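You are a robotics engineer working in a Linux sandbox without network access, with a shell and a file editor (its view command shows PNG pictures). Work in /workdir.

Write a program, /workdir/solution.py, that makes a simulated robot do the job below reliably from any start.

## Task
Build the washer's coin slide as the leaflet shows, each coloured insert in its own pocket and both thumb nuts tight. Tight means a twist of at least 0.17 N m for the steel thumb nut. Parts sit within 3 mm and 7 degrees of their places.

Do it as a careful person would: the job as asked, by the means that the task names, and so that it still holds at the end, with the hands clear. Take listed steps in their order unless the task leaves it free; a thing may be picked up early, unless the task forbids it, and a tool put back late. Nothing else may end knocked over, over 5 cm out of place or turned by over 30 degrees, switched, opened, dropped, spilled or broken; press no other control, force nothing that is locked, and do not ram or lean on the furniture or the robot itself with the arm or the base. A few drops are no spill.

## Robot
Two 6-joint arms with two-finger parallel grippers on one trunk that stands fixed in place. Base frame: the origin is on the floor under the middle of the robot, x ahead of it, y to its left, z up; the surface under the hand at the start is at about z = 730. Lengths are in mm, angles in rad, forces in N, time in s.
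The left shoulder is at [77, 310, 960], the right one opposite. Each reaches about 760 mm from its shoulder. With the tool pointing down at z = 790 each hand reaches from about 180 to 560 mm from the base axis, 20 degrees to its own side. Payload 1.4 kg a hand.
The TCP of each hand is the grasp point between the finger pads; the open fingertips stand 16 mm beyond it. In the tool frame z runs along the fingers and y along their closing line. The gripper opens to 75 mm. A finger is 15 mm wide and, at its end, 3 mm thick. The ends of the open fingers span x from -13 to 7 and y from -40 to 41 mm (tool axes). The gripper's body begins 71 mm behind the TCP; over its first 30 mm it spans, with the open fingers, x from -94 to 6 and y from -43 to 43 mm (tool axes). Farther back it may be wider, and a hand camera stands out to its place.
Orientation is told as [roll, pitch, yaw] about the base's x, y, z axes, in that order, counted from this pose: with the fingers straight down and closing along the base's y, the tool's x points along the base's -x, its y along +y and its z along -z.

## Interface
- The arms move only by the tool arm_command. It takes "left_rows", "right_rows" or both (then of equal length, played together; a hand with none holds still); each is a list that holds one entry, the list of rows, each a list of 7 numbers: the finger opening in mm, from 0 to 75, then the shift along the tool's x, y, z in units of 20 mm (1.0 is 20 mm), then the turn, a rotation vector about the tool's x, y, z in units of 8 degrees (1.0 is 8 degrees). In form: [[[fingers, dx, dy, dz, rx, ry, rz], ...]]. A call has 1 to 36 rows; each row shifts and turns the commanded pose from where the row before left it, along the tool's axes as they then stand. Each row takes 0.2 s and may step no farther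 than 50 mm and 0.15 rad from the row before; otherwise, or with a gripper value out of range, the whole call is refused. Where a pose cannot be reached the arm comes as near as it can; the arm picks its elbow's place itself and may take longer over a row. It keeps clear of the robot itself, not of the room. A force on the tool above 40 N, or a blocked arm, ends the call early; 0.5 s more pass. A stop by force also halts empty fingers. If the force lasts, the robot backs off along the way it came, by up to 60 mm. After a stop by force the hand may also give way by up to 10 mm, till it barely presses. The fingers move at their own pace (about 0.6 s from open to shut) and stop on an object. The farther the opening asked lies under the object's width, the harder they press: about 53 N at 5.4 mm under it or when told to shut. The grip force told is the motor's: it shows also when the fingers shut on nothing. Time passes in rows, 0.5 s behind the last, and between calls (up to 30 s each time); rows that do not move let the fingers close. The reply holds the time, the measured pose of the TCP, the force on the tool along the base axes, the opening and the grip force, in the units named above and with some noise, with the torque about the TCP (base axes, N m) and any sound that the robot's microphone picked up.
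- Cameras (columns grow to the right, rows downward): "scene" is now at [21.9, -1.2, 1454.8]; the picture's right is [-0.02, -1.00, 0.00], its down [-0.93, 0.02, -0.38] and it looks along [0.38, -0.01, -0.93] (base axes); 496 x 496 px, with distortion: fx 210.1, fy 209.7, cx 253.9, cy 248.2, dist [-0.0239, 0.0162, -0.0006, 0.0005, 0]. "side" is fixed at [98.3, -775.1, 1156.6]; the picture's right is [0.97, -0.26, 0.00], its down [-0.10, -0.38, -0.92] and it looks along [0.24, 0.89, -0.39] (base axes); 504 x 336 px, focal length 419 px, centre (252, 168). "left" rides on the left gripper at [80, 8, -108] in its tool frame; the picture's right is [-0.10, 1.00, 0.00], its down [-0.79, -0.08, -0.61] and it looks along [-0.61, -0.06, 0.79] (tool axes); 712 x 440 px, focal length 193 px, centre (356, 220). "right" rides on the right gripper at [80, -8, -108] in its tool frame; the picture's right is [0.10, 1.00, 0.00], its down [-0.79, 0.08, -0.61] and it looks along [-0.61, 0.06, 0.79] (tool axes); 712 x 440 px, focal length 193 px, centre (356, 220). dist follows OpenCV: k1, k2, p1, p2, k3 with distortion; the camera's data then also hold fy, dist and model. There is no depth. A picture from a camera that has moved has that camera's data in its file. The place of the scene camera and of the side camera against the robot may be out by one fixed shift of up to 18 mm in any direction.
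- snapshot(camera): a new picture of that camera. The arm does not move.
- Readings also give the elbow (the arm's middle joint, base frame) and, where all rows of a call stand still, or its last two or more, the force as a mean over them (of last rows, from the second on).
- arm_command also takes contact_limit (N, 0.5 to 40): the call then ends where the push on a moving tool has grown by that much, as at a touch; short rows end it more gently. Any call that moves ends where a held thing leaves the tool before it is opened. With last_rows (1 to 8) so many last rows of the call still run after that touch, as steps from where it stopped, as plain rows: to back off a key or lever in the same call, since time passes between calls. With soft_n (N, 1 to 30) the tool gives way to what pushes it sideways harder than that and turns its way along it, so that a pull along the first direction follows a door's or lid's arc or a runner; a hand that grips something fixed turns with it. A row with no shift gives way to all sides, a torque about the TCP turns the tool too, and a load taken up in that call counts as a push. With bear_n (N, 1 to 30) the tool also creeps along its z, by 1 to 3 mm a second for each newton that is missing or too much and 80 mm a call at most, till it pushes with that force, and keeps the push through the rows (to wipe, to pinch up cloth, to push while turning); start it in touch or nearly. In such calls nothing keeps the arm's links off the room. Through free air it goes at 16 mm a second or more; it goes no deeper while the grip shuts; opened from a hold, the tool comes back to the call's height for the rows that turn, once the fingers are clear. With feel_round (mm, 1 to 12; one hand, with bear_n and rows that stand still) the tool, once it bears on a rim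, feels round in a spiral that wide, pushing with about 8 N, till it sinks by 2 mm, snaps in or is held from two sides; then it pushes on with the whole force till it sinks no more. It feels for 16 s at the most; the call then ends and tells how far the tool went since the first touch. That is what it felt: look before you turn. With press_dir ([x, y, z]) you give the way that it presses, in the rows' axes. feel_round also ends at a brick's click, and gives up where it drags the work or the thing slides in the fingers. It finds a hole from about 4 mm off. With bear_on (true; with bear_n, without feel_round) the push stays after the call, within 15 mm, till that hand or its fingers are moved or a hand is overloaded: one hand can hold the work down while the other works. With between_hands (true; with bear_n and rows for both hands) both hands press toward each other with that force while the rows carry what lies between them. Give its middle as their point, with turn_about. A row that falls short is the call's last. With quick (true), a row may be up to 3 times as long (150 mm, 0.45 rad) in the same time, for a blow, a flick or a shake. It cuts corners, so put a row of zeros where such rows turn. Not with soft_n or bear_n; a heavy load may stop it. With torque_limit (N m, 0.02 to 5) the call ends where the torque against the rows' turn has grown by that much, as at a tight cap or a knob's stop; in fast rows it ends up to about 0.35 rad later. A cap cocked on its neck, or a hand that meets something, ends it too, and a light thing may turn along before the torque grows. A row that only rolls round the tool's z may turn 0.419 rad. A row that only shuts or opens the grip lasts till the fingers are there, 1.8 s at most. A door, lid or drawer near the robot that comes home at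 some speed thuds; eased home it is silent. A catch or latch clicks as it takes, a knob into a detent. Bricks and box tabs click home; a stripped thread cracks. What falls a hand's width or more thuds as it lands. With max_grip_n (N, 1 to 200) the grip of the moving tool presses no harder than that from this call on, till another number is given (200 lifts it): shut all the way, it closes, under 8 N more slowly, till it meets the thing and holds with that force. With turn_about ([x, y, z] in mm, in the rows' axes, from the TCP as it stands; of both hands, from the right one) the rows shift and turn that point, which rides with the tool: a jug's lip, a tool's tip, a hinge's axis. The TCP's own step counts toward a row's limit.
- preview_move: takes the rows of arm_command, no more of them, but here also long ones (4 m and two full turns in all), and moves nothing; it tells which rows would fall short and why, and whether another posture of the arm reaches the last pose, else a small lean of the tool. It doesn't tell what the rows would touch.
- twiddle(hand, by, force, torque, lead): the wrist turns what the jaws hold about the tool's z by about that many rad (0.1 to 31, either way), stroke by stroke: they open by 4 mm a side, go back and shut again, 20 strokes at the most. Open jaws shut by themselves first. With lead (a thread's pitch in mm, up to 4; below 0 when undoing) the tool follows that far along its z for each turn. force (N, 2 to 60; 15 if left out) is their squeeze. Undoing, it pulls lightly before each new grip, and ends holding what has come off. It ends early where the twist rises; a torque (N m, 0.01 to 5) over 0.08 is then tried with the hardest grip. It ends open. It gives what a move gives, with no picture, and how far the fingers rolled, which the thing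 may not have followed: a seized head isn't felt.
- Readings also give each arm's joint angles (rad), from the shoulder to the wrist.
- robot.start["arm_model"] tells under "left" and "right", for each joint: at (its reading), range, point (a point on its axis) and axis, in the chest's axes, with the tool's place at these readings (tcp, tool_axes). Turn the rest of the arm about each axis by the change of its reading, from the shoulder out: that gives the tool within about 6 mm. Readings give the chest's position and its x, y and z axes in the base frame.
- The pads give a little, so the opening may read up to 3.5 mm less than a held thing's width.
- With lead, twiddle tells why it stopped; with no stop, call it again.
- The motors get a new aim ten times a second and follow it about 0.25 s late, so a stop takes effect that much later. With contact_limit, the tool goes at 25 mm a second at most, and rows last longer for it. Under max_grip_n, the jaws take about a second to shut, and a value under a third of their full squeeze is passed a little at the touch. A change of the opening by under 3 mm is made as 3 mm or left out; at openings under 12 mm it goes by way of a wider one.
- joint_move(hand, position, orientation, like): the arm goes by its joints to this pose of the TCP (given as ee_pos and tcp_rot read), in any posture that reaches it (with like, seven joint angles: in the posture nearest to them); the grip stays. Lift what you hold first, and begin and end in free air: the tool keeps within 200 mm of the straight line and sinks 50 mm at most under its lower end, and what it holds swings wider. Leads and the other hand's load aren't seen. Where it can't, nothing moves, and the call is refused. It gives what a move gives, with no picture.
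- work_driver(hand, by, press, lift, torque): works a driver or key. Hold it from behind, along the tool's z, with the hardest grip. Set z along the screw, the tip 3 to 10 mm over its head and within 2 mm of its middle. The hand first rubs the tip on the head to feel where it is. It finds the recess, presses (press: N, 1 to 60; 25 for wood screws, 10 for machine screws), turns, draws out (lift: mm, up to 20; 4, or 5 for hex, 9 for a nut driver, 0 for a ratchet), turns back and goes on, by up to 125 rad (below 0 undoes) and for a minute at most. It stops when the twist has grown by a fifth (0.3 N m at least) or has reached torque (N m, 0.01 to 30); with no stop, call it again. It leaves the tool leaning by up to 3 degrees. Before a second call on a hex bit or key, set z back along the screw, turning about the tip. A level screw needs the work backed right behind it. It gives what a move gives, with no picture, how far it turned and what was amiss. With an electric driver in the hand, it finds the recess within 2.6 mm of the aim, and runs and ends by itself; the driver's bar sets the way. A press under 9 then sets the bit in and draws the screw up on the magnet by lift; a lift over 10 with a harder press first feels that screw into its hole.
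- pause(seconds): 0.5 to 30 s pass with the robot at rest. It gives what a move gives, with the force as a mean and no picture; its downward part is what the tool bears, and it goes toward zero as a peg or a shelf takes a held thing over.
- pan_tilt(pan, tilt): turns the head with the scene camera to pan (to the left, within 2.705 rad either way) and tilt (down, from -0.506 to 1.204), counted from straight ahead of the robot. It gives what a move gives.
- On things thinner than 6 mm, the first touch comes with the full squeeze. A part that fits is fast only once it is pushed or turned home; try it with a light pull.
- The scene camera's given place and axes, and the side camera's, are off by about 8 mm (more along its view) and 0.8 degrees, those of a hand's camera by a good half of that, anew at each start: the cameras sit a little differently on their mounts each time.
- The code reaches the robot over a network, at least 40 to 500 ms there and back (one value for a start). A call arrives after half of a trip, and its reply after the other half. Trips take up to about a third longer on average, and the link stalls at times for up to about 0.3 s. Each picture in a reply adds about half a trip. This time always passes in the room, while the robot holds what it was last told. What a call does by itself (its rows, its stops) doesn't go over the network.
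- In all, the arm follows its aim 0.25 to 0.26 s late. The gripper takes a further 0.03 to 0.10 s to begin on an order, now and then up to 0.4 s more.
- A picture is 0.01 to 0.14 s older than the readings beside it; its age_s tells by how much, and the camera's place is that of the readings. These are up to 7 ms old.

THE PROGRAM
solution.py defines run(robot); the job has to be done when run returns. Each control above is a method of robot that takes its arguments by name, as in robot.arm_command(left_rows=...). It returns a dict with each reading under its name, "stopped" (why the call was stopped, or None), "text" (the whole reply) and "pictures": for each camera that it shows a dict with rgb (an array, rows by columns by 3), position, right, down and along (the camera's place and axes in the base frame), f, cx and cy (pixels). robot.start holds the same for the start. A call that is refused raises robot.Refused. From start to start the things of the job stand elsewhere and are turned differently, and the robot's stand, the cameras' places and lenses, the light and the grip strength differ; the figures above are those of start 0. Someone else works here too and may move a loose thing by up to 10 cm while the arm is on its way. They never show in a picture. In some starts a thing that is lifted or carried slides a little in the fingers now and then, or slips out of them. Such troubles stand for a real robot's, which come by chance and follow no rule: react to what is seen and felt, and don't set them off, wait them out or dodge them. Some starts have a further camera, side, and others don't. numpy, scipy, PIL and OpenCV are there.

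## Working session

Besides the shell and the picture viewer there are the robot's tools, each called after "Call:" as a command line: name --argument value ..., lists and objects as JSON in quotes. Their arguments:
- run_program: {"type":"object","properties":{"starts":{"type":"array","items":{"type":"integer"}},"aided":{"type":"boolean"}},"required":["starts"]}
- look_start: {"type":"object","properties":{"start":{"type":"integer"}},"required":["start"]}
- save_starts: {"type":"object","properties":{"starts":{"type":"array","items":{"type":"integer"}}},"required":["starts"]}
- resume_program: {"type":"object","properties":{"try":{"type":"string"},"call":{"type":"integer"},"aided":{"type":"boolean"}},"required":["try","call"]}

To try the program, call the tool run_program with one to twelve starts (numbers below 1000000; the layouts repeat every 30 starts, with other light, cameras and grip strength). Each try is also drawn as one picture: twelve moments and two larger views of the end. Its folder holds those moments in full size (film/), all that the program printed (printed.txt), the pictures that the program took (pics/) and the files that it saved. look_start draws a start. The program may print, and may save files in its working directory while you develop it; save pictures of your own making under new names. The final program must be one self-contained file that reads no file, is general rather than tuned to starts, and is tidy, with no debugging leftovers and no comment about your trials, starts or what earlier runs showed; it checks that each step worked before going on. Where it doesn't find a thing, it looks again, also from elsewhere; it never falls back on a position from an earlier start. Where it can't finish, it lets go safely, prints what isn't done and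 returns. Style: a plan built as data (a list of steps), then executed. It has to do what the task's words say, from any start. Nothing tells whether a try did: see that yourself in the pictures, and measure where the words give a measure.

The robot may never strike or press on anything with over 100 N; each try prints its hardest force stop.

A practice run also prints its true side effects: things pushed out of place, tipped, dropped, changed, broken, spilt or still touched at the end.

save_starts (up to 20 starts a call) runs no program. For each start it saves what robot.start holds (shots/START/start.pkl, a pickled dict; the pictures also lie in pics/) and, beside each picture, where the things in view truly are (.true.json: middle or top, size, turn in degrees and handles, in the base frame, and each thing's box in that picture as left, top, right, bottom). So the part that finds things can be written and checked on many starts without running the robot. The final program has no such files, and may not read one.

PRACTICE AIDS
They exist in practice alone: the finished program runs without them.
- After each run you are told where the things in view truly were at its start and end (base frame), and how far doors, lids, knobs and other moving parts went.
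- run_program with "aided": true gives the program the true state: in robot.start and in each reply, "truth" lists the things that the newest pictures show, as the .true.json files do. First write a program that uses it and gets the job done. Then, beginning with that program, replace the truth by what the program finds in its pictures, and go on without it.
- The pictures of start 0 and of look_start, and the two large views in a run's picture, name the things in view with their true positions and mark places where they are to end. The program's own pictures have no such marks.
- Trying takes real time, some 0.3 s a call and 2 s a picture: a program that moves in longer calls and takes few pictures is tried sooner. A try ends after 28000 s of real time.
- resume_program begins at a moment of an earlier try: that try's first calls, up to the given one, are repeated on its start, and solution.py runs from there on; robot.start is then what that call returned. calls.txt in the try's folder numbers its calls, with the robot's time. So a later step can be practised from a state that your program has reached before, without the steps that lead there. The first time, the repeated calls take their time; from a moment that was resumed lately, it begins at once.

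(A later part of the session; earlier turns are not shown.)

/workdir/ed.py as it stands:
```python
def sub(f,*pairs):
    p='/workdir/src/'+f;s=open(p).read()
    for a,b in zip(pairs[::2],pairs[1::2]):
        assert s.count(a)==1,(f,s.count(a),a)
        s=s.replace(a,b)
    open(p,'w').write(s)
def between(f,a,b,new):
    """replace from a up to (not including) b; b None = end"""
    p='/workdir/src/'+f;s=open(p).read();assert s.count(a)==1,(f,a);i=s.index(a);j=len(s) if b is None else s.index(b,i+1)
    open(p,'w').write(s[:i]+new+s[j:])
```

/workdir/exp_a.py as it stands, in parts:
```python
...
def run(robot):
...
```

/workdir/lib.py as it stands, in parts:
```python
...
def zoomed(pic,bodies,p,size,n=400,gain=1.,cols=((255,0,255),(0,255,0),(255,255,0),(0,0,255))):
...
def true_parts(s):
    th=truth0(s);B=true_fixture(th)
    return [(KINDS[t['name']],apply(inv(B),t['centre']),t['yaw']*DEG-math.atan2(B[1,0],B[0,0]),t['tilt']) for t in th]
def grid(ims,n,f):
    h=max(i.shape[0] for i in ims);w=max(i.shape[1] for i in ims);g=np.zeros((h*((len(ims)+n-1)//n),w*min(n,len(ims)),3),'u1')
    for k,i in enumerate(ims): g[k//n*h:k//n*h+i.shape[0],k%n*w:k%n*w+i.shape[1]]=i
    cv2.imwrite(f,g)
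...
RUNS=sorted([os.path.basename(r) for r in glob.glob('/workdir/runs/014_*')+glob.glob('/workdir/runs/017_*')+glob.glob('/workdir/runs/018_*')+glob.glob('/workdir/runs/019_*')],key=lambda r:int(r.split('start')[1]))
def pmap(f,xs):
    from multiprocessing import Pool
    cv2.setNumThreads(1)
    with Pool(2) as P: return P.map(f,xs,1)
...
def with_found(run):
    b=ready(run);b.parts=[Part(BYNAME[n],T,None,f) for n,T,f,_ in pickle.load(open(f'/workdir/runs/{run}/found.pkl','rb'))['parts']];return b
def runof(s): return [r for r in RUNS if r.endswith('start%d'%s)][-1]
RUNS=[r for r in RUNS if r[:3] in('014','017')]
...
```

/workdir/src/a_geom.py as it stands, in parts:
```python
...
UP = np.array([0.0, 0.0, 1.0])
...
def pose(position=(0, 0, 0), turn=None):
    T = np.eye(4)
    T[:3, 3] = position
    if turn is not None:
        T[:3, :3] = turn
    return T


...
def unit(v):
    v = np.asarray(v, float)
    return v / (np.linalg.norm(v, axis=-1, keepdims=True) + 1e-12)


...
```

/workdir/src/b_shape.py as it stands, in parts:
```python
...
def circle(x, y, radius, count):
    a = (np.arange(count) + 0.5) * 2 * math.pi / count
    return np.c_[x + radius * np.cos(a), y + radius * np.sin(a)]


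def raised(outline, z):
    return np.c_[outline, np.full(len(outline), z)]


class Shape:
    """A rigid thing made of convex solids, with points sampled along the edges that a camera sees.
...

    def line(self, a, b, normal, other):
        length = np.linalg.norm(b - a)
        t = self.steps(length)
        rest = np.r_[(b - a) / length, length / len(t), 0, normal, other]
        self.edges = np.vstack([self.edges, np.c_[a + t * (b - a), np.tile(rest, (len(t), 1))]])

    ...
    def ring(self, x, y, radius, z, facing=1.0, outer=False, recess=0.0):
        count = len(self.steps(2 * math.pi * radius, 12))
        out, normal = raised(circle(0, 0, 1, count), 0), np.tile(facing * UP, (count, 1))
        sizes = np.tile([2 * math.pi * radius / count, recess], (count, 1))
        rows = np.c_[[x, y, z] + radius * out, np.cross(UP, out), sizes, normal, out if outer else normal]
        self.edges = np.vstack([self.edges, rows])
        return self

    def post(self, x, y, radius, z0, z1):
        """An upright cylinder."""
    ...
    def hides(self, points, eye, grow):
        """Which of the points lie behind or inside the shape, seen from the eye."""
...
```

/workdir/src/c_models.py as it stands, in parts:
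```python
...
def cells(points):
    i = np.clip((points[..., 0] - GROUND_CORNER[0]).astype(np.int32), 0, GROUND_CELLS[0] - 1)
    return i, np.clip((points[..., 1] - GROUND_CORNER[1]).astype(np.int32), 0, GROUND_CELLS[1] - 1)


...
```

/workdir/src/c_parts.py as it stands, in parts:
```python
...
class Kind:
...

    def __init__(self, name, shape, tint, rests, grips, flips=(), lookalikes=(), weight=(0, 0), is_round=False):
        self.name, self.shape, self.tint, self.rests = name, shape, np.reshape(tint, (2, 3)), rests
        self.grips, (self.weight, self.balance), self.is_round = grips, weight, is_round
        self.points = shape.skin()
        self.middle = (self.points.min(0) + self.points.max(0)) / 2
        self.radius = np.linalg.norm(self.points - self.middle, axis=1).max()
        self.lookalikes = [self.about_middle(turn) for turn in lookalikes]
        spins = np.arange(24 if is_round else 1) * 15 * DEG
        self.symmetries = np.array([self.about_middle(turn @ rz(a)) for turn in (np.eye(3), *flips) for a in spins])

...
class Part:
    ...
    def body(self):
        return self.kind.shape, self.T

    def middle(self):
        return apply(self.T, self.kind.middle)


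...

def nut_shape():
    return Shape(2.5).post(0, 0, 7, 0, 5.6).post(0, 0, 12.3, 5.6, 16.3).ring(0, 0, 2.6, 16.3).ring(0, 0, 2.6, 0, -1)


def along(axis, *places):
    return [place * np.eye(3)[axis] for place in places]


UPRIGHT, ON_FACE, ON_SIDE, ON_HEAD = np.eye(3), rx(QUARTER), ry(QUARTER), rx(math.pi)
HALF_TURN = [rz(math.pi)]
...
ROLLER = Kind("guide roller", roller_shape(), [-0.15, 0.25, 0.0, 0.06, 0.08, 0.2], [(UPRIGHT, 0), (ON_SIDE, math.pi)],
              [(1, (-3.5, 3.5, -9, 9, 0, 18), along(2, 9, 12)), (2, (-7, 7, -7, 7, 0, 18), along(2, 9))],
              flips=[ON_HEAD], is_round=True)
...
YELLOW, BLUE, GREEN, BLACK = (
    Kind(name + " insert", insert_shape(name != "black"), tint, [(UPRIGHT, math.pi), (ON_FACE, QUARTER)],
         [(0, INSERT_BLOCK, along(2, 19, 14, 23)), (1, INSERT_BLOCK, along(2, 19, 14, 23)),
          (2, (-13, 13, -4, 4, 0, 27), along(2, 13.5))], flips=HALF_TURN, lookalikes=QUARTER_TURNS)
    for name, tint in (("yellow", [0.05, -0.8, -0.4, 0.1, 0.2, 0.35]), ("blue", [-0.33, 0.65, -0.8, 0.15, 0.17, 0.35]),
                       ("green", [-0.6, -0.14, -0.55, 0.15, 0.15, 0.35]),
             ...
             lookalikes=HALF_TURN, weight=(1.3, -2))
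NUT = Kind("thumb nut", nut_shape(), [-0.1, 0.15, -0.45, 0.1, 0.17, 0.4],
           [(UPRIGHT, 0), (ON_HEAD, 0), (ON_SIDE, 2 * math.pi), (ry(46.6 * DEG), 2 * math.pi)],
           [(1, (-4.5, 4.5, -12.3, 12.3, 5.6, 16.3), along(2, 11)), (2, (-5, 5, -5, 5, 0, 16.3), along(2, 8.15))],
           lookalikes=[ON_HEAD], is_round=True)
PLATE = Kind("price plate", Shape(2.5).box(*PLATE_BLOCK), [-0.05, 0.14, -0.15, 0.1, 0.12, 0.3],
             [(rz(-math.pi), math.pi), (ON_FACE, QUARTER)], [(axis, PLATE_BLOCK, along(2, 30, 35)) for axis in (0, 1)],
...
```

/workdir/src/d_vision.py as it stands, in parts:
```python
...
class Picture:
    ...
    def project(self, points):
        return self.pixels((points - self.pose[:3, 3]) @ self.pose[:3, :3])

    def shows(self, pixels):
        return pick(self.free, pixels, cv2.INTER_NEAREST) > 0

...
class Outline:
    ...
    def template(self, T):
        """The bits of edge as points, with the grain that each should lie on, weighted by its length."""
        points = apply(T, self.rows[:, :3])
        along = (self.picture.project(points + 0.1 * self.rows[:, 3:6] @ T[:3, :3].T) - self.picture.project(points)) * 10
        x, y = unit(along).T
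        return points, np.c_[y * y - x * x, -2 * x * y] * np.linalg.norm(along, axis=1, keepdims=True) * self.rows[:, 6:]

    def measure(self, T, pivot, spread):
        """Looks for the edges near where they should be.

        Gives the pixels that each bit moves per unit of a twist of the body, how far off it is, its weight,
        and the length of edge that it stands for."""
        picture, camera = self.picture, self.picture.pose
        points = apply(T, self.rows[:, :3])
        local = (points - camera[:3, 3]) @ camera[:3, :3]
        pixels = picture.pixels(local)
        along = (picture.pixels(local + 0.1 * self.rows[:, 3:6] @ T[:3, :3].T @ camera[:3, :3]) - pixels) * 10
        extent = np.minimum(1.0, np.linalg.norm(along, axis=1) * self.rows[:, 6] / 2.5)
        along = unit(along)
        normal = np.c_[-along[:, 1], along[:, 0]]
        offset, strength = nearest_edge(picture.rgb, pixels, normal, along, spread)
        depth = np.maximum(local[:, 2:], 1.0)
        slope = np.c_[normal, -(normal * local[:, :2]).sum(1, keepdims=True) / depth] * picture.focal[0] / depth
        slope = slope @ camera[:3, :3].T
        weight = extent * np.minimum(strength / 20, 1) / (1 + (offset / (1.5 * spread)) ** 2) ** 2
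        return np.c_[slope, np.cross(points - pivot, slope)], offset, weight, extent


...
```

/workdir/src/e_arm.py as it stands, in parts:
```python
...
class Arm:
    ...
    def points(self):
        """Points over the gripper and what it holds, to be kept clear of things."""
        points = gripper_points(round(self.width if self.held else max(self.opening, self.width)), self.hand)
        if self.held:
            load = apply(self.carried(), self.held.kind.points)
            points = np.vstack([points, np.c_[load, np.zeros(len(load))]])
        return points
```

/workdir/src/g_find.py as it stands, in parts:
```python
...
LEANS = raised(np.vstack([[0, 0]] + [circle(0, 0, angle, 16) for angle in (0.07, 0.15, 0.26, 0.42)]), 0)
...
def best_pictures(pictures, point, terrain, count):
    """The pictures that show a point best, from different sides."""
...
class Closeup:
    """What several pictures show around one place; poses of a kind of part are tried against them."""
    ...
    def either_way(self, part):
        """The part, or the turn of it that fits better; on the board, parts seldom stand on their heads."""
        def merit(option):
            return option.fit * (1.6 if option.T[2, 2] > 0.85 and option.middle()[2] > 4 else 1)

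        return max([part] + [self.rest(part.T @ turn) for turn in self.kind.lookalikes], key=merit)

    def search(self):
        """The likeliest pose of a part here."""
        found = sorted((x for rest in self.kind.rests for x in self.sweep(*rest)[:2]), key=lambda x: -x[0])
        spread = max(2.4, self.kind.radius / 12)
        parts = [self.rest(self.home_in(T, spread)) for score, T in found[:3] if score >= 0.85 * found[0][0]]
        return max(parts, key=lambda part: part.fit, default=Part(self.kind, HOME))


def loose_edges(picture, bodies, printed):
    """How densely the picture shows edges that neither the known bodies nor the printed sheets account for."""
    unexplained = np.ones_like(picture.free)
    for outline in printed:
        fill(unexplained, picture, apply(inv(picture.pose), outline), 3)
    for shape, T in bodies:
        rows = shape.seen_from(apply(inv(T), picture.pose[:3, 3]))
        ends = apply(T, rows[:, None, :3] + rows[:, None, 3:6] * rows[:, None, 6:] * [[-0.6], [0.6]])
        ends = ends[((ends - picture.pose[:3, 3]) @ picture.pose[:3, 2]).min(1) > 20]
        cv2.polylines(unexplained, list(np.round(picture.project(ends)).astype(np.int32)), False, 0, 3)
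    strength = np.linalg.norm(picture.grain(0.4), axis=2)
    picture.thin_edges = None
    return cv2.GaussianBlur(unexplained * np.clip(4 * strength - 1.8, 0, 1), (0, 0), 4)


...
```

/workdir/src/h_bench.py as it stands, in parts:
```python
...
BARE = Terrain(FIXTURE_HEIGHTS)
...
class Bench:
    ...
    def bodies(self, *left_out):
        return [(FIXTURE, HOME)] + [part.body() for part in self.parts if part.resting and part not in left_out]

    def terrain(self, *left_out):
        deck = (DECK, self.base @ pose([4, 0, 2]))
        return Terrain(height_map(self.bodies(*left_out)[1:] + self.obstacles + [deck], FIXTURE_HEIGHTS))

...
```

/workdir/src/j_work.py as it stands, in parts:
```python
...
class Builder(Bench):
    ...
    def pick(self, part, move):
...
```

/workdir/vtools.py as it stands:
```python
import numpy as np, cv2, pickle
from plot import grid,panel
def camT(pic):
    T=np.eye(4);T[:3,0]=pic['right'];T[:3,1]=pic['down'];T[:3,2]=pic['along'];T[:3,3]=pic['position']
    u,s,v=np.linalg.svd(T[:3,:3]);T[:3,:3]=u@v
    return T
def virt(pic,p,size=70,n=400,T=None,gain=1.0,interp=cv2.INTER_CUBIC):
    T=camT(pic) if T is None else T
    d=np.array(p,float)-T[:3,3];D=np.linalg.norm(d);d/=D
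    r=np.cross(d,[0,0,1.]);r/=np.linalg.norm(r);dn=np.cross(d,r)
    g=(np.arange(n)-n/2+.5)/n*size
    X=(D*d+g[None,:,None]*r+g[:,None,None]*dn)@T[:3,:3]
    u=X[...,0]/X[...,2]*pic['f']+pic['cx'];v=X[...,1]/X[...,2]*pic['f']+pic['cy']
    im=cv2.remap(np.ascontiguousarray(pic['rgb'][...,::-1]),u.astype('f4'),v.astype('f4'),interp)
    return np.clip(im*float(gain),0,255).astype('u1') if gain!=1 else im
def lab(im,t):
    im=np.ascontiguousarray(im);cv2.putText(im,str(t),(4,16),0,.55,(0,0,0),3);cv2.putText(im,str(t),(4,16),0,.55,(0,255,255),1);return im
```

```bash
cd /workdir && python - <<'E'
from ed import *
between('g_find.py','            rises = self.heights[cells(low','            T[2, 3] += twists','''            ground = self.heights[cells(low + shifts[:, None])] - low[:, 2]
            rises = (ground[:, None] - np.cross(LEANS[:, None], low - self.point)[..., 2]).max(2)
            level, sunk = (np.c_[shifts[:, :2], rise, 0 * shifts] for rise in (rises[:, 0], ground.mean(1)))
            leaning = np.c_[shifts[:, :2], rises.min(1), LEANS[rises.argmin(1)]]
            twists = np.vstack([level] + [x[x[:, 2] < level[:, 2] - 2] for x in (sunk, leaning)])
''')
E
export OMP_NUM_THREADS=1 OPENBLAS_NUM_THREADS=1; time python t27.py | cut -c1-220
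```

```text
0 23s 42 MISS [] nut [-245. -336.    1.] t60 f0.19 | false 0.21 guide roller
1 25s 47 MISS ['thumb nut']  | false 0.13 thumb nut
3 17s 31 MISS []  | false 0.14 guide roller
2 22s 36 MISS [] ratchet e2 t0/0 f0.28 | false 0.18 guide roller
4 22s 36 MISS ['thumb nut']  | false 0.15 guide roller
5 25s 45 MISS [] nut [-247. -137.    3.] t165 f0.19 | false 0.19 guide roller
6 16s 32 MISS [] nut [ -61. -365.    1.] t47 f0.44 | false 0.24 guide roller
7 26s 48 MISS ['ratchet bar'] guide r e2 t90/90 f0.25 | false 0.17 thumb nut
8 16s 33 MISS [] guide r e5 t90/90 f0.27 | false 0.19 thumb nut
9 23s 38 MISS [] nut [ -67. -372.    2.] t90 f0.18 | false 0.19 guide roller
10 22s 49 MISS [] return  e4 t0/143 f0.29 | false 0.17 guide roller
12 19s 36 MISS [] yellow  e1 t90/90 f0.25 | false 0.16 guide roller
11 33s 68 MISS [] return  e2 t0/113 f0.51| yellow  e1 t0/0 f0.30| green i e1 t0/0 f0.28| black i e1 t90/90 f0.26 | false 0.15 price plate
14 18s 37 MISS [] yellow  e2 t90/90 f0.28 | false 0.14 guide roller
13 33s 67 MISS ['black insert'] nut [-182. -366.    1.] t46 f0.38| guide r e2 t90/90 f0.29| chute c e12 t10/8 f0.28 | false 0.23 blue insert
15 17s 27 MISS [] return  e3 t0/51 f0.55| nut [-242. -236.   -1.] t15 f0.36 | false 0.10 yellow insert
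real	3m6.399s
user	5m53.478s
sys	0m1.334s
```

View /workdir/v/a.png

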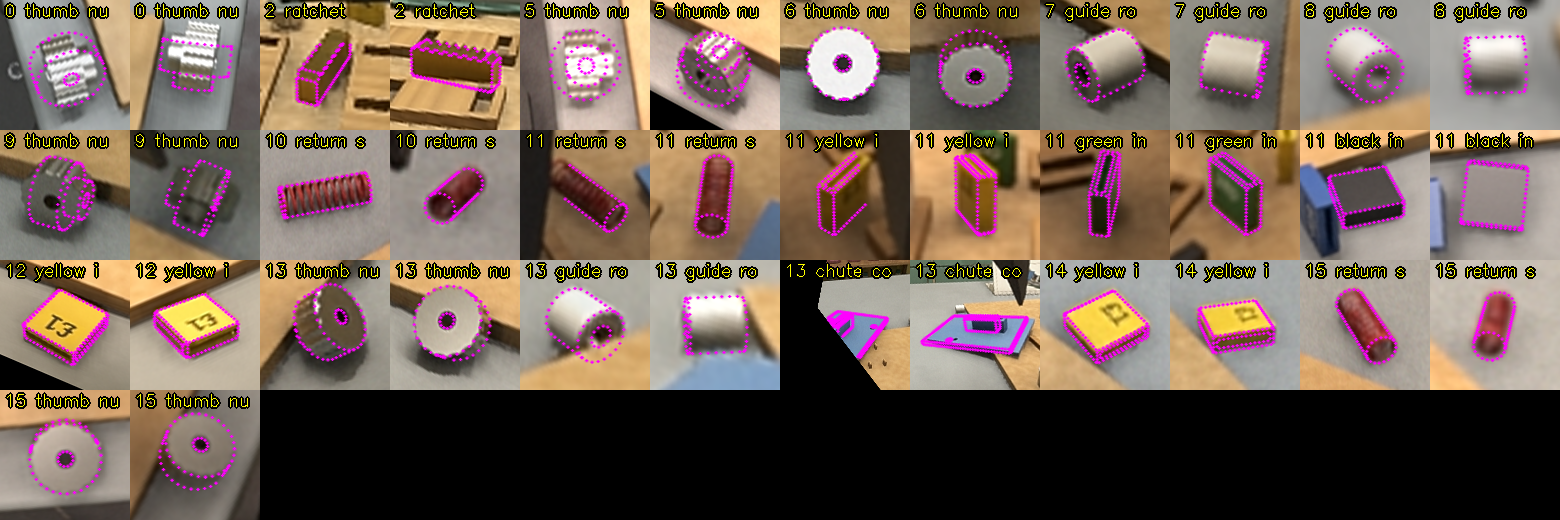

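```bash
cd /workdir && cat > t50.py <<'E'
from lib import *
ims=[]
for s,c in ((0,(-245,-336,2)),(5,(-247,-137,2)),(9,(-67,-372,2)),(13,(-182,-366,1))):
    b=with_found(runof(s))
    ims+=[lab(zoomed(q,[],c,48,250),f'{s} {np.linalg.norm(q.pose[:3,3]-c):.0f}') for q in (best_pictures(b.pictures,np.array(c,float),BARE,6)*3)[:6]]
grid(ims,6,'v/a.png')
print([(k.name,c.round()) for k,c,_,_ in true_parts(13) if k is BLACK])
E
python t50.py
```

```text
[('black insert', array([ -13., -250.,   13.])), ('black insert', array([  14., -352.,   13.]))]
```

View /workdir/v/a.png

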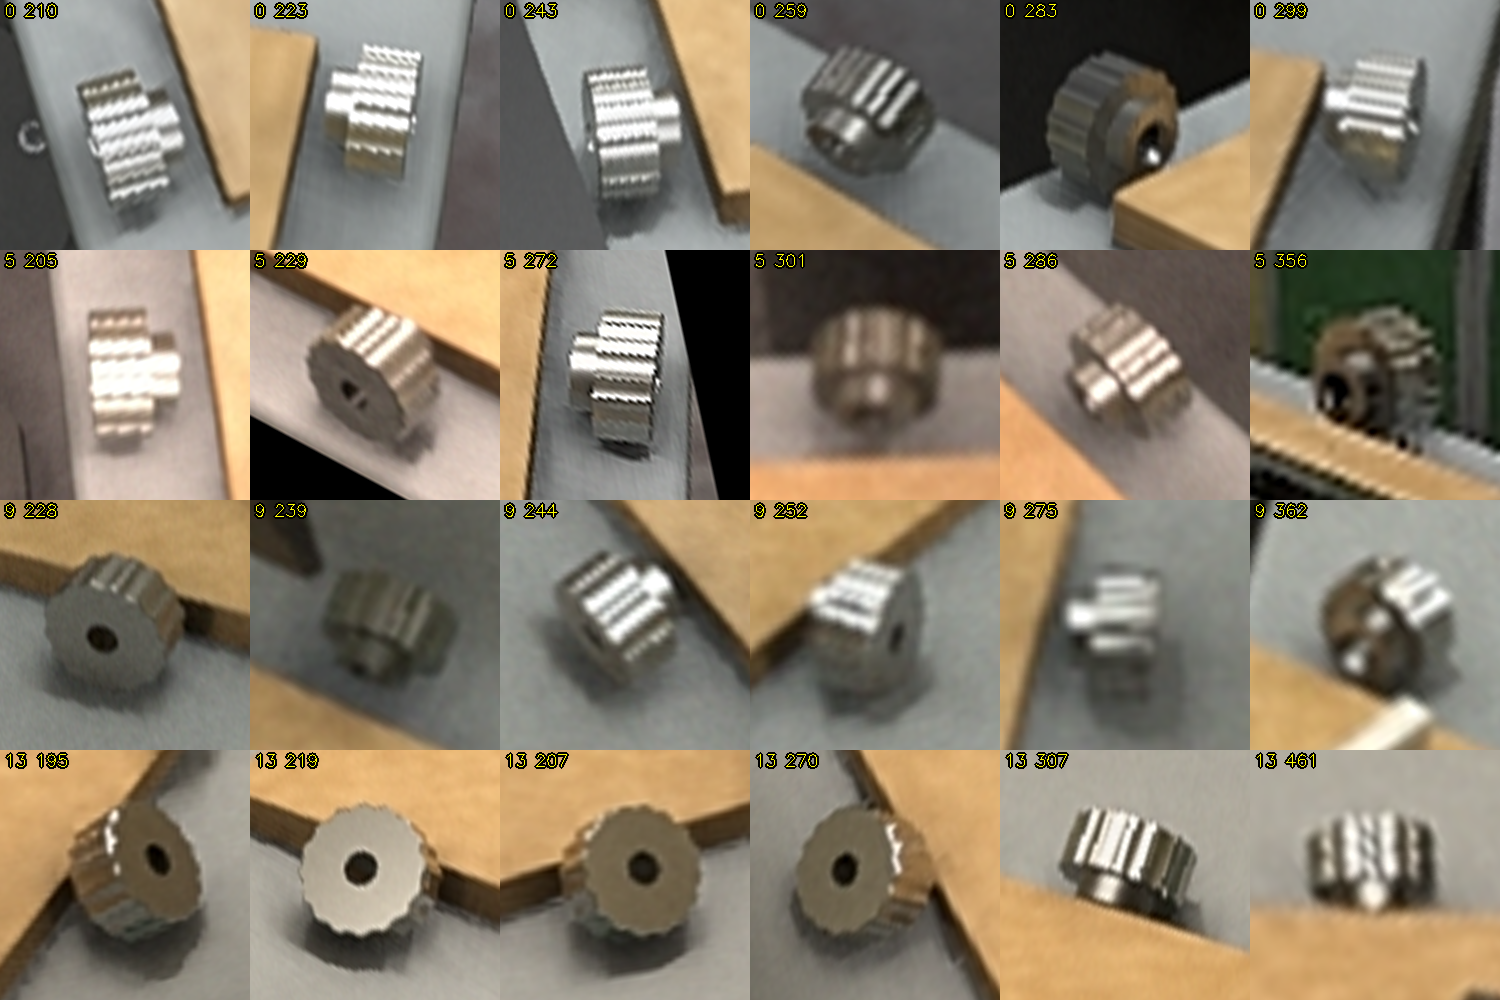

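```bash
cd /workdir && sed -n 110,145p src/b_shape.py; grep -n "recess" src/*.py; sed -n 200,295p src/d_vision.py
```

```text
        a = np.arctan2(away[:, 1], away[:, 0]) + p[:, 4] * np.arccos(ratio)
        flanks = np.c_[p[:, :3] + p[:, 3:4] * np.c_[np.cos(a), np.sin(a), 0 * a],
                       np.tile(UP, (len(p), 1)), p[:, 5]][ratio < 0.8]
        tested = np.vstack([e[:, :3] + e[:, 7:8] * e[:, 8:11], flanks[:, :3]])
        return np.vstack([e[:, :7], flanks])[~self.hides(tested, eye, -0.25)]

    def hides(self, points, eye, grow):
        """Which of the points lie behind or inside the shape, seen from the eye."""
        hidden = np.zeros(len(points), bool)
        rays = points - eye
        lengths = (rays * rays).sum(1) + 1e-9
        for planes, _, middle, reach in self.solids:
            offset = middle - eye
            along = rays @ offset
            share = np.clip(along / lengths, 0, 1)
            gap = offset @ offset - share * (2 * along - share * lengths)
            near = np.flatnonzero(gap < (reach + 2 * max(grow, 0)) ** 2)
            if len(near):
                a = points[near] @ planes[:, :3].T + planes[:, 3] - grow
                b = planes[:, :3] @ eye + planes[:, 3] - grow
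                t = a / np.where(a == b, 1e-9, a - b)
                enter = np.where(a > 0, np.where(b < 0, t, 2), 0).max(1)
                leave = np.where((a <= 0) & (b > 0), t, 1).min(1)
                hidden[near[enter < leave]] = True
        return hidden

    def holds(self, points, grow):
        """Which of the points (..., 3) lie inside the shape."""
        held = np.zeros(points.shape[:-1], bool)
        for planes, corners, _, _ in self.solids:
            near = points[..., 0] < corners[:, 0].max() + abs(grow)
            held[near] |= (points[near] @ planes[:, :3].T + planes[:, 3]).max(-1) < grow
        return held
src/b_shape.py:24:    A row of edges holds: point, tangent, length of edge per point, depth of its recess, two face normals."""
src/b_shape.py:76:    def ring(self, x, y, radius, z, facing=1.0, outer=False, recess=0.0):
src/b_shape.py:79:        sizes = np.tile([2 * math.pi * radius / count, recess], (count, 1))
    return (points - pivot).astype(np.float32) @ turns.swapaxes(1, 2) + (pivot + twists[:, None, :3]).astype(np.float32)


# ---------------------------------------------------------------- finding the board

def inside(points, bounds, margin=0.0):
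    x, y = points[..., 0], points[..., 1]
    return (x > bounds[0] + margin) & (x < bounds[1] - margin) & (y > bounds[2] + margin) & (y < bounds[3] - margin)


def board_pattern():
    """Points on the table, the board and the housing, with how warm and how green each should look."""
    coarse = np.array(list(product(np.arange(-251, 160, 17.0), np.arange(-436, 390, 17.0), [0.0])))
    fine = np.array(list(product(np.arange(-75, 76, 10.0), np.arange(-152, 125, 10.0), [7.9])))
    points = np.vstack([coarse[~inside(coarse, PLINTH, -15)], fine])
    board, plinth, steel = inside(points, BOARD), inside(points, PLINTH), inside(points, HOUSING)
    points[:, 2] = np.select([steel, plinth, board], [FLOOR_Z, 7.9, 0], TABLE_Z)
    return points, np.c_[board & ~plinth, plinth & ~steel].astype(np.float32)


def match_board(picture, twists):
    """How well the colours of the board's pattern, under each twist of the work frame, agree with the picture."""
    if not hasattr(picture, "hues"):
        r, g, b = np.log(cv2.GaussianBlur(picture.rgb.astype(np.float32), (0, 0), 1.5) + 12).transpose(2, 0, 1)
        picture.hues = np.dstack([r - b, np.maximum(g - r - np.median(g - r), 0), picture.free.astype(np.float32)])
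    points, expected = board_pattern()
    seen = pick(picture.hues, picture.project(twisted(points, twists, np.zeros(3))))
    weight = seen[..., 2:] / (seen[..., 2:].sum(1, keepdims=True) + 1e-6)
    a, b = (x - (weight * x).sum(1, keepdims=True) for x in (seen[..., :2], expected))
    agreement = (weight * a * b).sum(1) / np.sqrt((weight * a * a).sum(1) * (weight * b * b).sum(1) + 1e-9)
    return agreement @ [0.7, 0.3] * np.minimum(seen[..., 2].mean(1) * 5, 1)


def locate_board(picture):
    """Pose of the work frame in the base frame, from the head's picture, and how well it agrees."""
    picture.pose = pose([-480, 0, -BOARD_HEIGHT]) @ picture.told
    grid = np.array(list(product(range(-200, 201, 25), range(-350, 351, 25), [0], [0], [0], (-0.2, 0, 0.2))), float)
    best = grid[np.concatenate([match_board(picture, part) for part in np.array_split(grid, 6)]).argmax()]
    step, agreement = climb(lambda v: match_board(picture, best + v @ LEVEL), [15, 15, 0.08], 8, 120)
    return pose([480, 0, BOARD_HEIGHT]) @ nudged(np.eye(4), best + step @ LEVEL, np.zeros(3)), agreement


def pixel_doubt(picture, doubt):
    return picture.focal[0] * math.sqrt(np.trace(doubt[:3, :3]) / 220 ** 2 + np.trace(doubt[3:, 3:])) / 1.6


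def rough_camera_pose(picture, doubt):
    """Brings a hand camera's pose near enough for the edges to be fitted."""
    start, root, found = picture.pose, np.linalg.cholesky(doubt), np.zeros(6)
    lever = np.eye(6)
    lever[:3, 3:] = np.cross(np.eye(3), -start[:3, 3]).T
    to_twist, width = -(lever @ root).T, pixel_doubt(picture, doubt)
    for blur in (b for b in (9.0, 4.5, 2.2) if b < width):
        points, expected = Outline(picture, FIXTURE, np.eye(4), reach=480).template(np.eye(4))
        keep = slice(None, None, len(points) // 400 + 1)
        points, expected, grain, now = points[keep], expected[keep], picture.grain(blur), found
        expected = (expected / (np.linalg.norm(expected, axis=1).sum() + 1e-9)).astype(np.float32).ravel()

        def score(v):
            seen = np.clip(pick(grain, picture.project(twisted(points, v @ to_twist, np.zeros(3)))), -1, 1)
            hues = match_board(picture, v @ to_twist) if blur > 8 else 0
            return seen.reshape(len(v), -1) @ expected + hues - 0.004 * ((now + v) ** 2).sum(1)

        step = climb(score, np.full(6, min(1.0, 3 * blur / width)), 12, 240)[0]
        found = found + step
        picture.pose = inv(nudged(np.eye(4), step @ to_twist, np.zeros(3))) @ picture.pose


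def locate_fingers(pictures, mount, opening):
    """Where the camera truly sits on the gripper, from the still outline of the fingers in several pictures."""
    blend = copy.copy(pictures[0])
    grey = np.mean([p.rgb.mean(2) for p in pictures], 0)
    blend.rgb = np.repeat(np.sqrt(255 * grey).astype(np.uint8)[..., None], 3, 2)
    blend.pose, blend.free = mount, np.ones_like(blend.free)
    outline = Outline(blend, gripper_shape(opening), np.eye(4))
    outline.rows = gripper_shape(opening).edges[:, :7]
    points, pivot = outline.rows[:, :3], mount[:3, 3]
    along = unit(blend.project(points + outline.rows[:, 3:6]) - blend.project(points))
    outward = np.c_[along[:, 1], -along[:, 0]] * -np.sign(points[:, 1:2])
    tips = np.where(points[:, 2] > 11, 3.0, 1.0)
    spread, found = np.r_[[5.0] * 3, [0.008] * 3], np.zeros(6)
    for blur, share in ((3.0, 1.0), (1.0, 0.3)):
        image = cv2.GaussianBlur(np.log(grey + 5).astype(np.float32), (0, 0), blur)

        def score(v):
            pixels = blend.project(twisted(points, -found - v, pivot))
            contrast = pick(image, pixels + blur * outward) - pick(image, pixels - blur * outward)
            return contrast @ tips / tips.sum() - 0.002 * (((found + v) / spread) ** 2).sum(1)

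        found = found + climb(score, share * spread)[0]
    blend.pose, prior = nudged(mount, found, pivot), np.diag(spread ** -2)
    for width in spreads(1.2):
        H, b, fit = edge_equations([(outline, np.eye(4))], pivot, width)
        step = np.linalg.solve(H + prior, -b - prior @ twist_between(blend.pose, mount, pivot))
        blend.pose = nudged(blend.pose, step, pivot)
    return twist_between(blend.pose, mount, pivot), H, fit
```

```bash
cd /workdir && python - <<'E'
from ed import *
sub('b_shape.py','length of edge per point, depth of its recess, two face normals."""','''length of edge per point, sharpness, two face normals.
    An edge with no sharpness stands for a texture, which has a direction but no exact place."""''',
'length / len(t), 0, normal, other]','length / len(t), sharpness, normal, other]','def line(self, a, b, normal, other):','def line(self, a, b, normal, other, sharpness=1.0):',
', outer=False, recess=0.0):',', outer=False):','/ count, recess]','/ count, 1]',
'''p[:, 5]][ratio < 0.8]
        tested = np.vstack([e[:, :3] + e[:, 7:8] * e[:, 8:11], flanks[:, :3]])
        return np.vstack([e[:, :7], flanks])[~self.hides(tested, eye, -0.25)]''','''p[:, 5], np.ones(len(p))][ratio < 0.8]
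        rows = np.vstack([e[:, :8], flanks])
        return rows[~self.hides(rows[:, :3], eye, -0.25)]''')
sub('d_vision.py','* self.rows[:, 6:]','* self.rows[:, 6:7]','self.rows[:, 6] / 2.5)','self.rows[:, 6] / 2.5) * self.rows[:, 7]','.edges[:, :7]','.edges')
sub('g_find.py','rows[:, None, 6:]','rows[:, None, 6:7]')
between('c_parts.py','def nut_shape','def along','''def nut_shape():
    shape = Shape(2.5).post(0, 0, 7, 0, 5.6).post(0, 0, 12.3, 5.6, 16.3).ring(0, 0, 2.6, 16.3).ring(0, 0, 2.6, 0, -1)
    for rib in raised(circle(0, 0, 12.3, RIBS), 0):
        shape.line(rib + 5.6 * UP, rib + 16.3 * UP, unit(rib), unit(rib), 0)
    return shape


RIBS = int(__import__("os").environ.get("RIBS", 16))
''')
E
cat > t51.py <<'E'
from lib import *
def go(run):
    b=with_found(run);s=run.split('start')[1];t=s;ims=[]
    for p in [p for p in b.parts if p.kind is NUT]+[p for p in b.parts if p.kind is ROLLER][-1:]:
        terr=b.terrain(p);c=Closeup(NUT,best_pictures(b.pictures,p.middle(),terr,6),p.middle(),16,b.bodies(p),terr);f=c.either_way(c.search())
        t+=' | %s %s %s %.2f/%.2f'%(p.kind.name[-3:],f.middle().round(),f.T[:3,2],f.fit,f.edge_fit)
        if p.kind is NUT and f.T[2,2]<.99: t+=str(f.tint);ims+=[zoomed(q,[f.body()],f.middle(),44,160) for q in best_pictures(b.pictures,p.middle(),terr,4)]
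    print(t,flush=True);return ims
if __name__=='__main__': grid(sum(pmap(go,RUNS),[]),8,'v/a.png')
E
export OMP_NUM_THREADS=1 OPENBLAS_NUM_THREADS=1; python t51.py
```

```text
1 | nut [-184. -217.    8.] [ 0. -0.  1.] 0.39/0.40 | ler [ 96. 111.  10.] [ 0.25  0.1  -0.96] 0.19/0.22
0 | nut [  25. -165.    8.] [ 0. -0.  1.] 0.31/0.31 | nut [-249. -338.    2.] [ 1. -0.  0.] 0.29/0.37[-0.17  0.31 -0.24] | ler [-137.  122.   12.] [-0.02 -0.33 -0.94] 0.19/0.21
2 | nut [ 100. -318.    8.] [ 0. -0.  1.] 0.33/0.33 | nut [  75. -221.    8.] [-0.  0.  1.] 0.31/0.33 | ler [110. 228.   4.] [-0.69 -0.3   0.66] 0.15/0.22
3 | nut [-174. -205.    8.] [-0. -0.  1.] 0.42/0.43 | nut [  64. -266.    8.] [0. 0. 1.] 0.31/0.34 | ler [-134.  289.    9.] [-0.81 -0.56  0.18] 0.14/0.16
4 | nut [-220. -350.    8.] [ 0. -0.  1.] 0.38/0.49 | ler [-58. 187.  12.] [-0.97  0.22 -0.  ] 0.16/0.18
5 | nut [ -98. -195.    8.] [-0. -0.  1.] 0.35/0.38 | nut [-245. -137.    2.] [-1.    0.07  0.  ] 0.36/0.39[-0.1   0.26 -0.3 ] | ler [-44. 294.  12.] [ 0.78 -0.62 -0.  ] 0.16/0.19
6 | nut [-160. -351.    8.] [ 0. -0.  1.] 0.37/0.42 | nut [ -61. -365.    1.] [-0.04 -0.73  0.68] 0.35/0.41[-0.15  0.22 -0.15] | ler [110. -82.   7.] [-0.71 -0.67  0.22] 0.15/0.19
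7 | nut [ -92. -112.    8.] [-0.  0.  1.] 0.41/0.44 | nut [-226. -159.    8.] [ 0. -0.  1.] 0.41/0.46 | ler [-142.  319.   -3.] [ 0.74 -0.14  0.65] 0.13/0.20
8 | nut [-169. -251.    8.] [-0.  0.  1.] 0.38/0.39 | nut [  19. -171.    8.] [ 0. -0.  1.] 0.34/0.36 | ler [ 60. 328.  -3.] [-0.79 -0.14  0.6 ] 0.13/0.18
9 | nut [-135. -236.    8.] [ 0. -0.  1.] 0.33/0.40 | nut [ -69. -370.    2.] [ 0.05 -1.    0.  ] 0.30/0.36[-0.18  0.28 -0.38] | ler [134. 198.   1.] [-0.48 -0.54  0.69] 0.15/0.19
10 | nut [-220. -317.    8.] [0. 0. 1.] 0.41/0.42 | nut [  97. -191.    8.] [ 0. -0.  1.] 0.31/0.33 | ler [ 87. 134.  12.] [-0.28 -0.96 -0.  ] 0.19/0.20
11 | nut [  40. -166.    8.] [-0.  0.  1.] 0.23/0.24 | nut [-244. -187.   -2.] [ 0. -0.  1.] 0.32/0.44 | ler [-27. 330.  -1.] [-0.46  0.69  0.57] 0.14/0.21
12 | nut [  79. -271.    8.] [ 0. -0.  1.] 0.35/0.38 | nut [-93.   6.   8.] [-0. -0.  1.] 0.40/0.44 | ler [-68. 324.  -0.] [ 0.15  0.97 -0.18] 0.15/0.24
13 | nut [  77. -322.    8.] [ 0. -0.  1.] 0.28/0.29 | nut [-182. -366.    1.] [ 0.06 -0.72  0.69] 0.36/0.39[-0.15  0.23 -0.44] | ler [ 67. 318.  -1.] [-0.27  0.8   0.53] 0.12/0.15
14 | nut [  67. -222.    8.] [ 0. -0.  1.] 0.30/0.31 | nut [-107. -226.    8.] [-0. -0.  1.] 0.31/0.35 | ler [-157.   93.    8.] [0.05 0.15 0.99] 0.17/0.19
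15 | nut [ 100. -234.    8.] [-0. -0.  1.] 0.30/0.31 | nut [-242. -236.   -1.] [-0.25 -0.    0.97] 0.27/0.31[-0.14  0.25 -0.41] | ler [-65. 292.   9.] [ 0.95 -0.28 -0.12] 0.14/0.18
```

View /workdir/v/a.png

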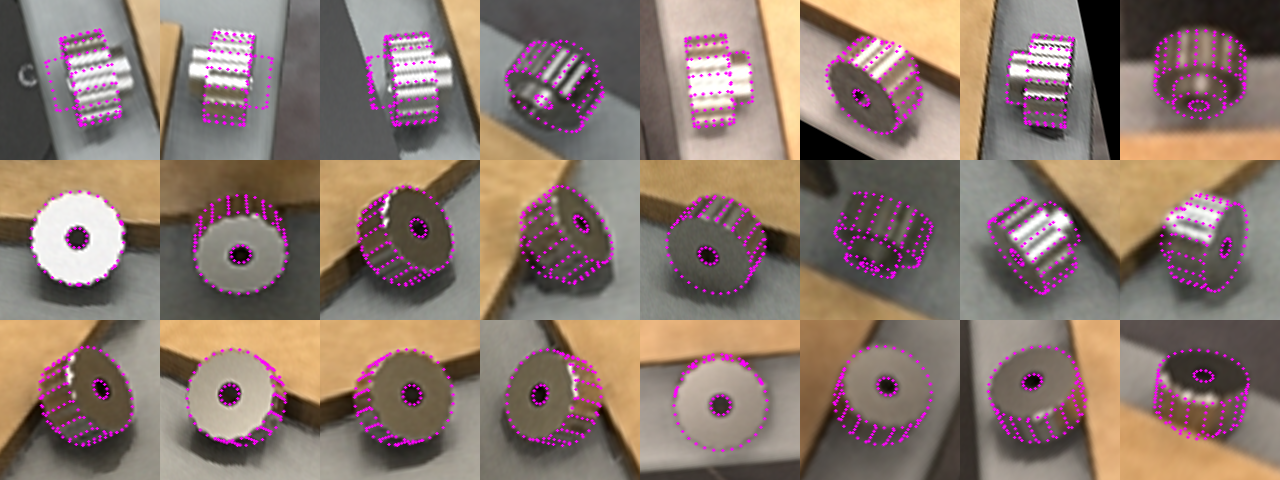

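```bash
cd /workdir && python - <<'E'
from ed import *
sub('c_parts.py','weight=(0, 0), is_round=False):','weight=(0, 0), is_round=False,\n                 middle=None):','''self.points.max(0)) / 2
''','''self.points.max(0)) / 2 if middle is None else middle
''','lookalikes=[ON_HEAD], is_round=True)\nPLATE','lookalikes=[ON_HEAD], is_round=True, middle=11 * UP)\nPLATE','[-0.1, 0.15, -0.45, 0.1, 0.17, 0.4]','[-0.11, 0.18, -0.42, 0.11, 0.18, 0.45]')
E
export OMP_NUM_THREADS=1 OPENBLAS_NUM_THREADS=1; RIBS=10 python t51.py; cat > t52.py <<'E'
from lib import *
ims=[]
for s in map(int,sys.argv[1:]):
    b=with_found(runof(s));P=raised(np.array(list(product(np.arange(180,-270,-1.),np.arange(400,-430,-1.)))),4)
    acc=0;W=0
    for p in b.pictures:
        px=p.project(P);d=P-p.pose[:3,3];D=np.linalg.norm(d,axis=1);w=p.shows(px)*(d@p.pose[:3,2]>20)*(-d[:,2]/D)**14*(200/D)**10;acc=acc+w[:,None]*pick(p.rgb,px);W=W+w
    im=np.ascontiguousarray((acc/(W[:,None]+1e-30)).reshape(450,830,3)[...,::-1].astype('u1'))
    for p in b.parts: x,y,_=p.middle();cv2.circle(im,(int(400-y),int(180-x)),3,(255,0,255),-1)
    ims.append(lab(im,str(s)))
grid(ims,2,'v/a.png')
E
python t52.py 1 4 13 7
```

```text
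1 | nut [-184. -217.   11.] [ 0. -0.  1.] 0.44/0.45 | ler [ 98. 111.   7.] [ 0.27  0.08 -0.96] 0.19/0.21
0 | nut [  25. -165.   11.] [ 0. -0.  1.] 0.32/0.34 | nut [-247. -338.    2.] [-1. -0.  0.] 0.34/0.42[-0.17  0.3  -0.04] | ler [-137.  121.    9.] [0.13 0.35 0.93] 0.15/0.18
2 | nut [ 100. -318.   11.] [ 0. -0.  1.] 0.35/0.35 | nut [  75. -221.   11.] [-0.  0.  1.] 0.35/0.35 | ler [108. 227.   7.] [-0.73 -0.26  0.63] 0.18/0.24
3 | nut [-174. -205.   11.] [-0. -0.  1.] 0.45/0.46 | nut [  64. -266.   11.] [0. 0. 1.] 0.37/0.38 | ler [-133.  291.   10.] [0.32 0.03 0.95] 0.16/0.18
4 | nut [-220. -350.   11.] [ 0. -0.  1.] 0.43/0.51 | ler [-60. 189.  10.] [-0.96  0.26  0.02] 0.16/0.18
5 | nut [ -98. -195.   11.] [-0. -0.  1.] 0.41/0.44 | nut [-248. -137.    2.] [-1.    0.07 -0.  ] 0.35/0.36[-0.1   0.27 -0.4 ] | ler [-45. 298.   8.] [-0.97  0.12  0.23] 0.16/0.20
6 | nut [-160. -351.   11.] [ 0. -0.  1.] 0.44/0.47 | nut [ -61. -367.    3.] [-0.04 -0.73  0.68] 0.42/0.44[-0.15  0.23 -0.25] | ler [108. -83.   8.] [-0.68 -0.72  0.12] 0.18/0.21
7 | nut [ -92. -112.   11.] [-0.  0.  1.] 0.45/0.46 | nut [-226. -159.   11.] [ 0. -0.  1.] 0.46/0.48 | ler [-146.  322.   -0.] [-0.18  0.8   0.57] 0.12/0.17
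8 | nut [-169. -251.   11.] [-0.  0.  1.] 0.43/0.45 | nut [  19. -171.   11.] [ 0. -0.  1.] 0.37/0.39 | ler [ 58. 327.  -1.] [-0.85 -0.12  0.51] 0.12/0.16
9 | nut [-135. -236.   11.] [ 0. -0.  1.] 0.38/0.43 | nut [ -69. -373.    2.] [ 0.04 -1.   -0.  ] 0.29/0.32[-0.18  0.28 -0.38] | ler [136. 199.  -1.] [0.06 0.69 0.72] 0.12/0.21
10 | nut [-220. -317.   11.] [0. 0. 1.] 0.48/0.49 | nut [  97. -191.   11.] [ 0. -0.  1.] 0.40/0.40 | ler [ 87. 131.  12.] [-0.2  -0.98 -0.  ] 0.19/0.20
11 | nut [  40. -166.   11.] [-0.  0.  1.] 0.33/0.33 | nut [-244. -187.    1.] [ 0. -0.  1.] 0.39/0.48 | ler [-29. 332.   1.] [-0.51  0.66  0.55] 0.16/0.21
12 | nut [  79. -271.   11.] [ 0. -0.  1.] 0.42/0.43 | nut [-93.   6.  11.] [-0. -0.  1.] 0.45/0.47 | ler [-67. 325.  -0.] [ 0.19  0.97 -0.15] 0.18/0.24
13 | nut [  77. -322.   11.] [ 0. -0.  1.] 0.35/0.35 | nut [-182. -368.    3.] [ 0.06 -0.72  0.69] 0.38/0.39[-0.15  0.23 -0.37] | ler [ 65. 320.   1.] [-0.33  0.77  0.54] 0.13/0.18
14 | nut [  67. -223.   10.] [-0.02  0.03  1.  ] 0.36/0.39 | nut [-107. -226.   11.] [-0. -0.  1.] 0.39/0.41 | ler [-157.   93.   11.] [0.08 0.16 0.98] 0.19/0.20
15 | nut [ 100. -234.   11.] [-0. -0.  1.] 0.35/0.35 | nut [-243. -236.    2.] [-0.25  0.    0.97] 0.32/0.36[-0.15  0.26 -0.41] | ler [-62. 291.   9.] [ 0.94 -0.34 -0.08] 0.15/0.18
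```

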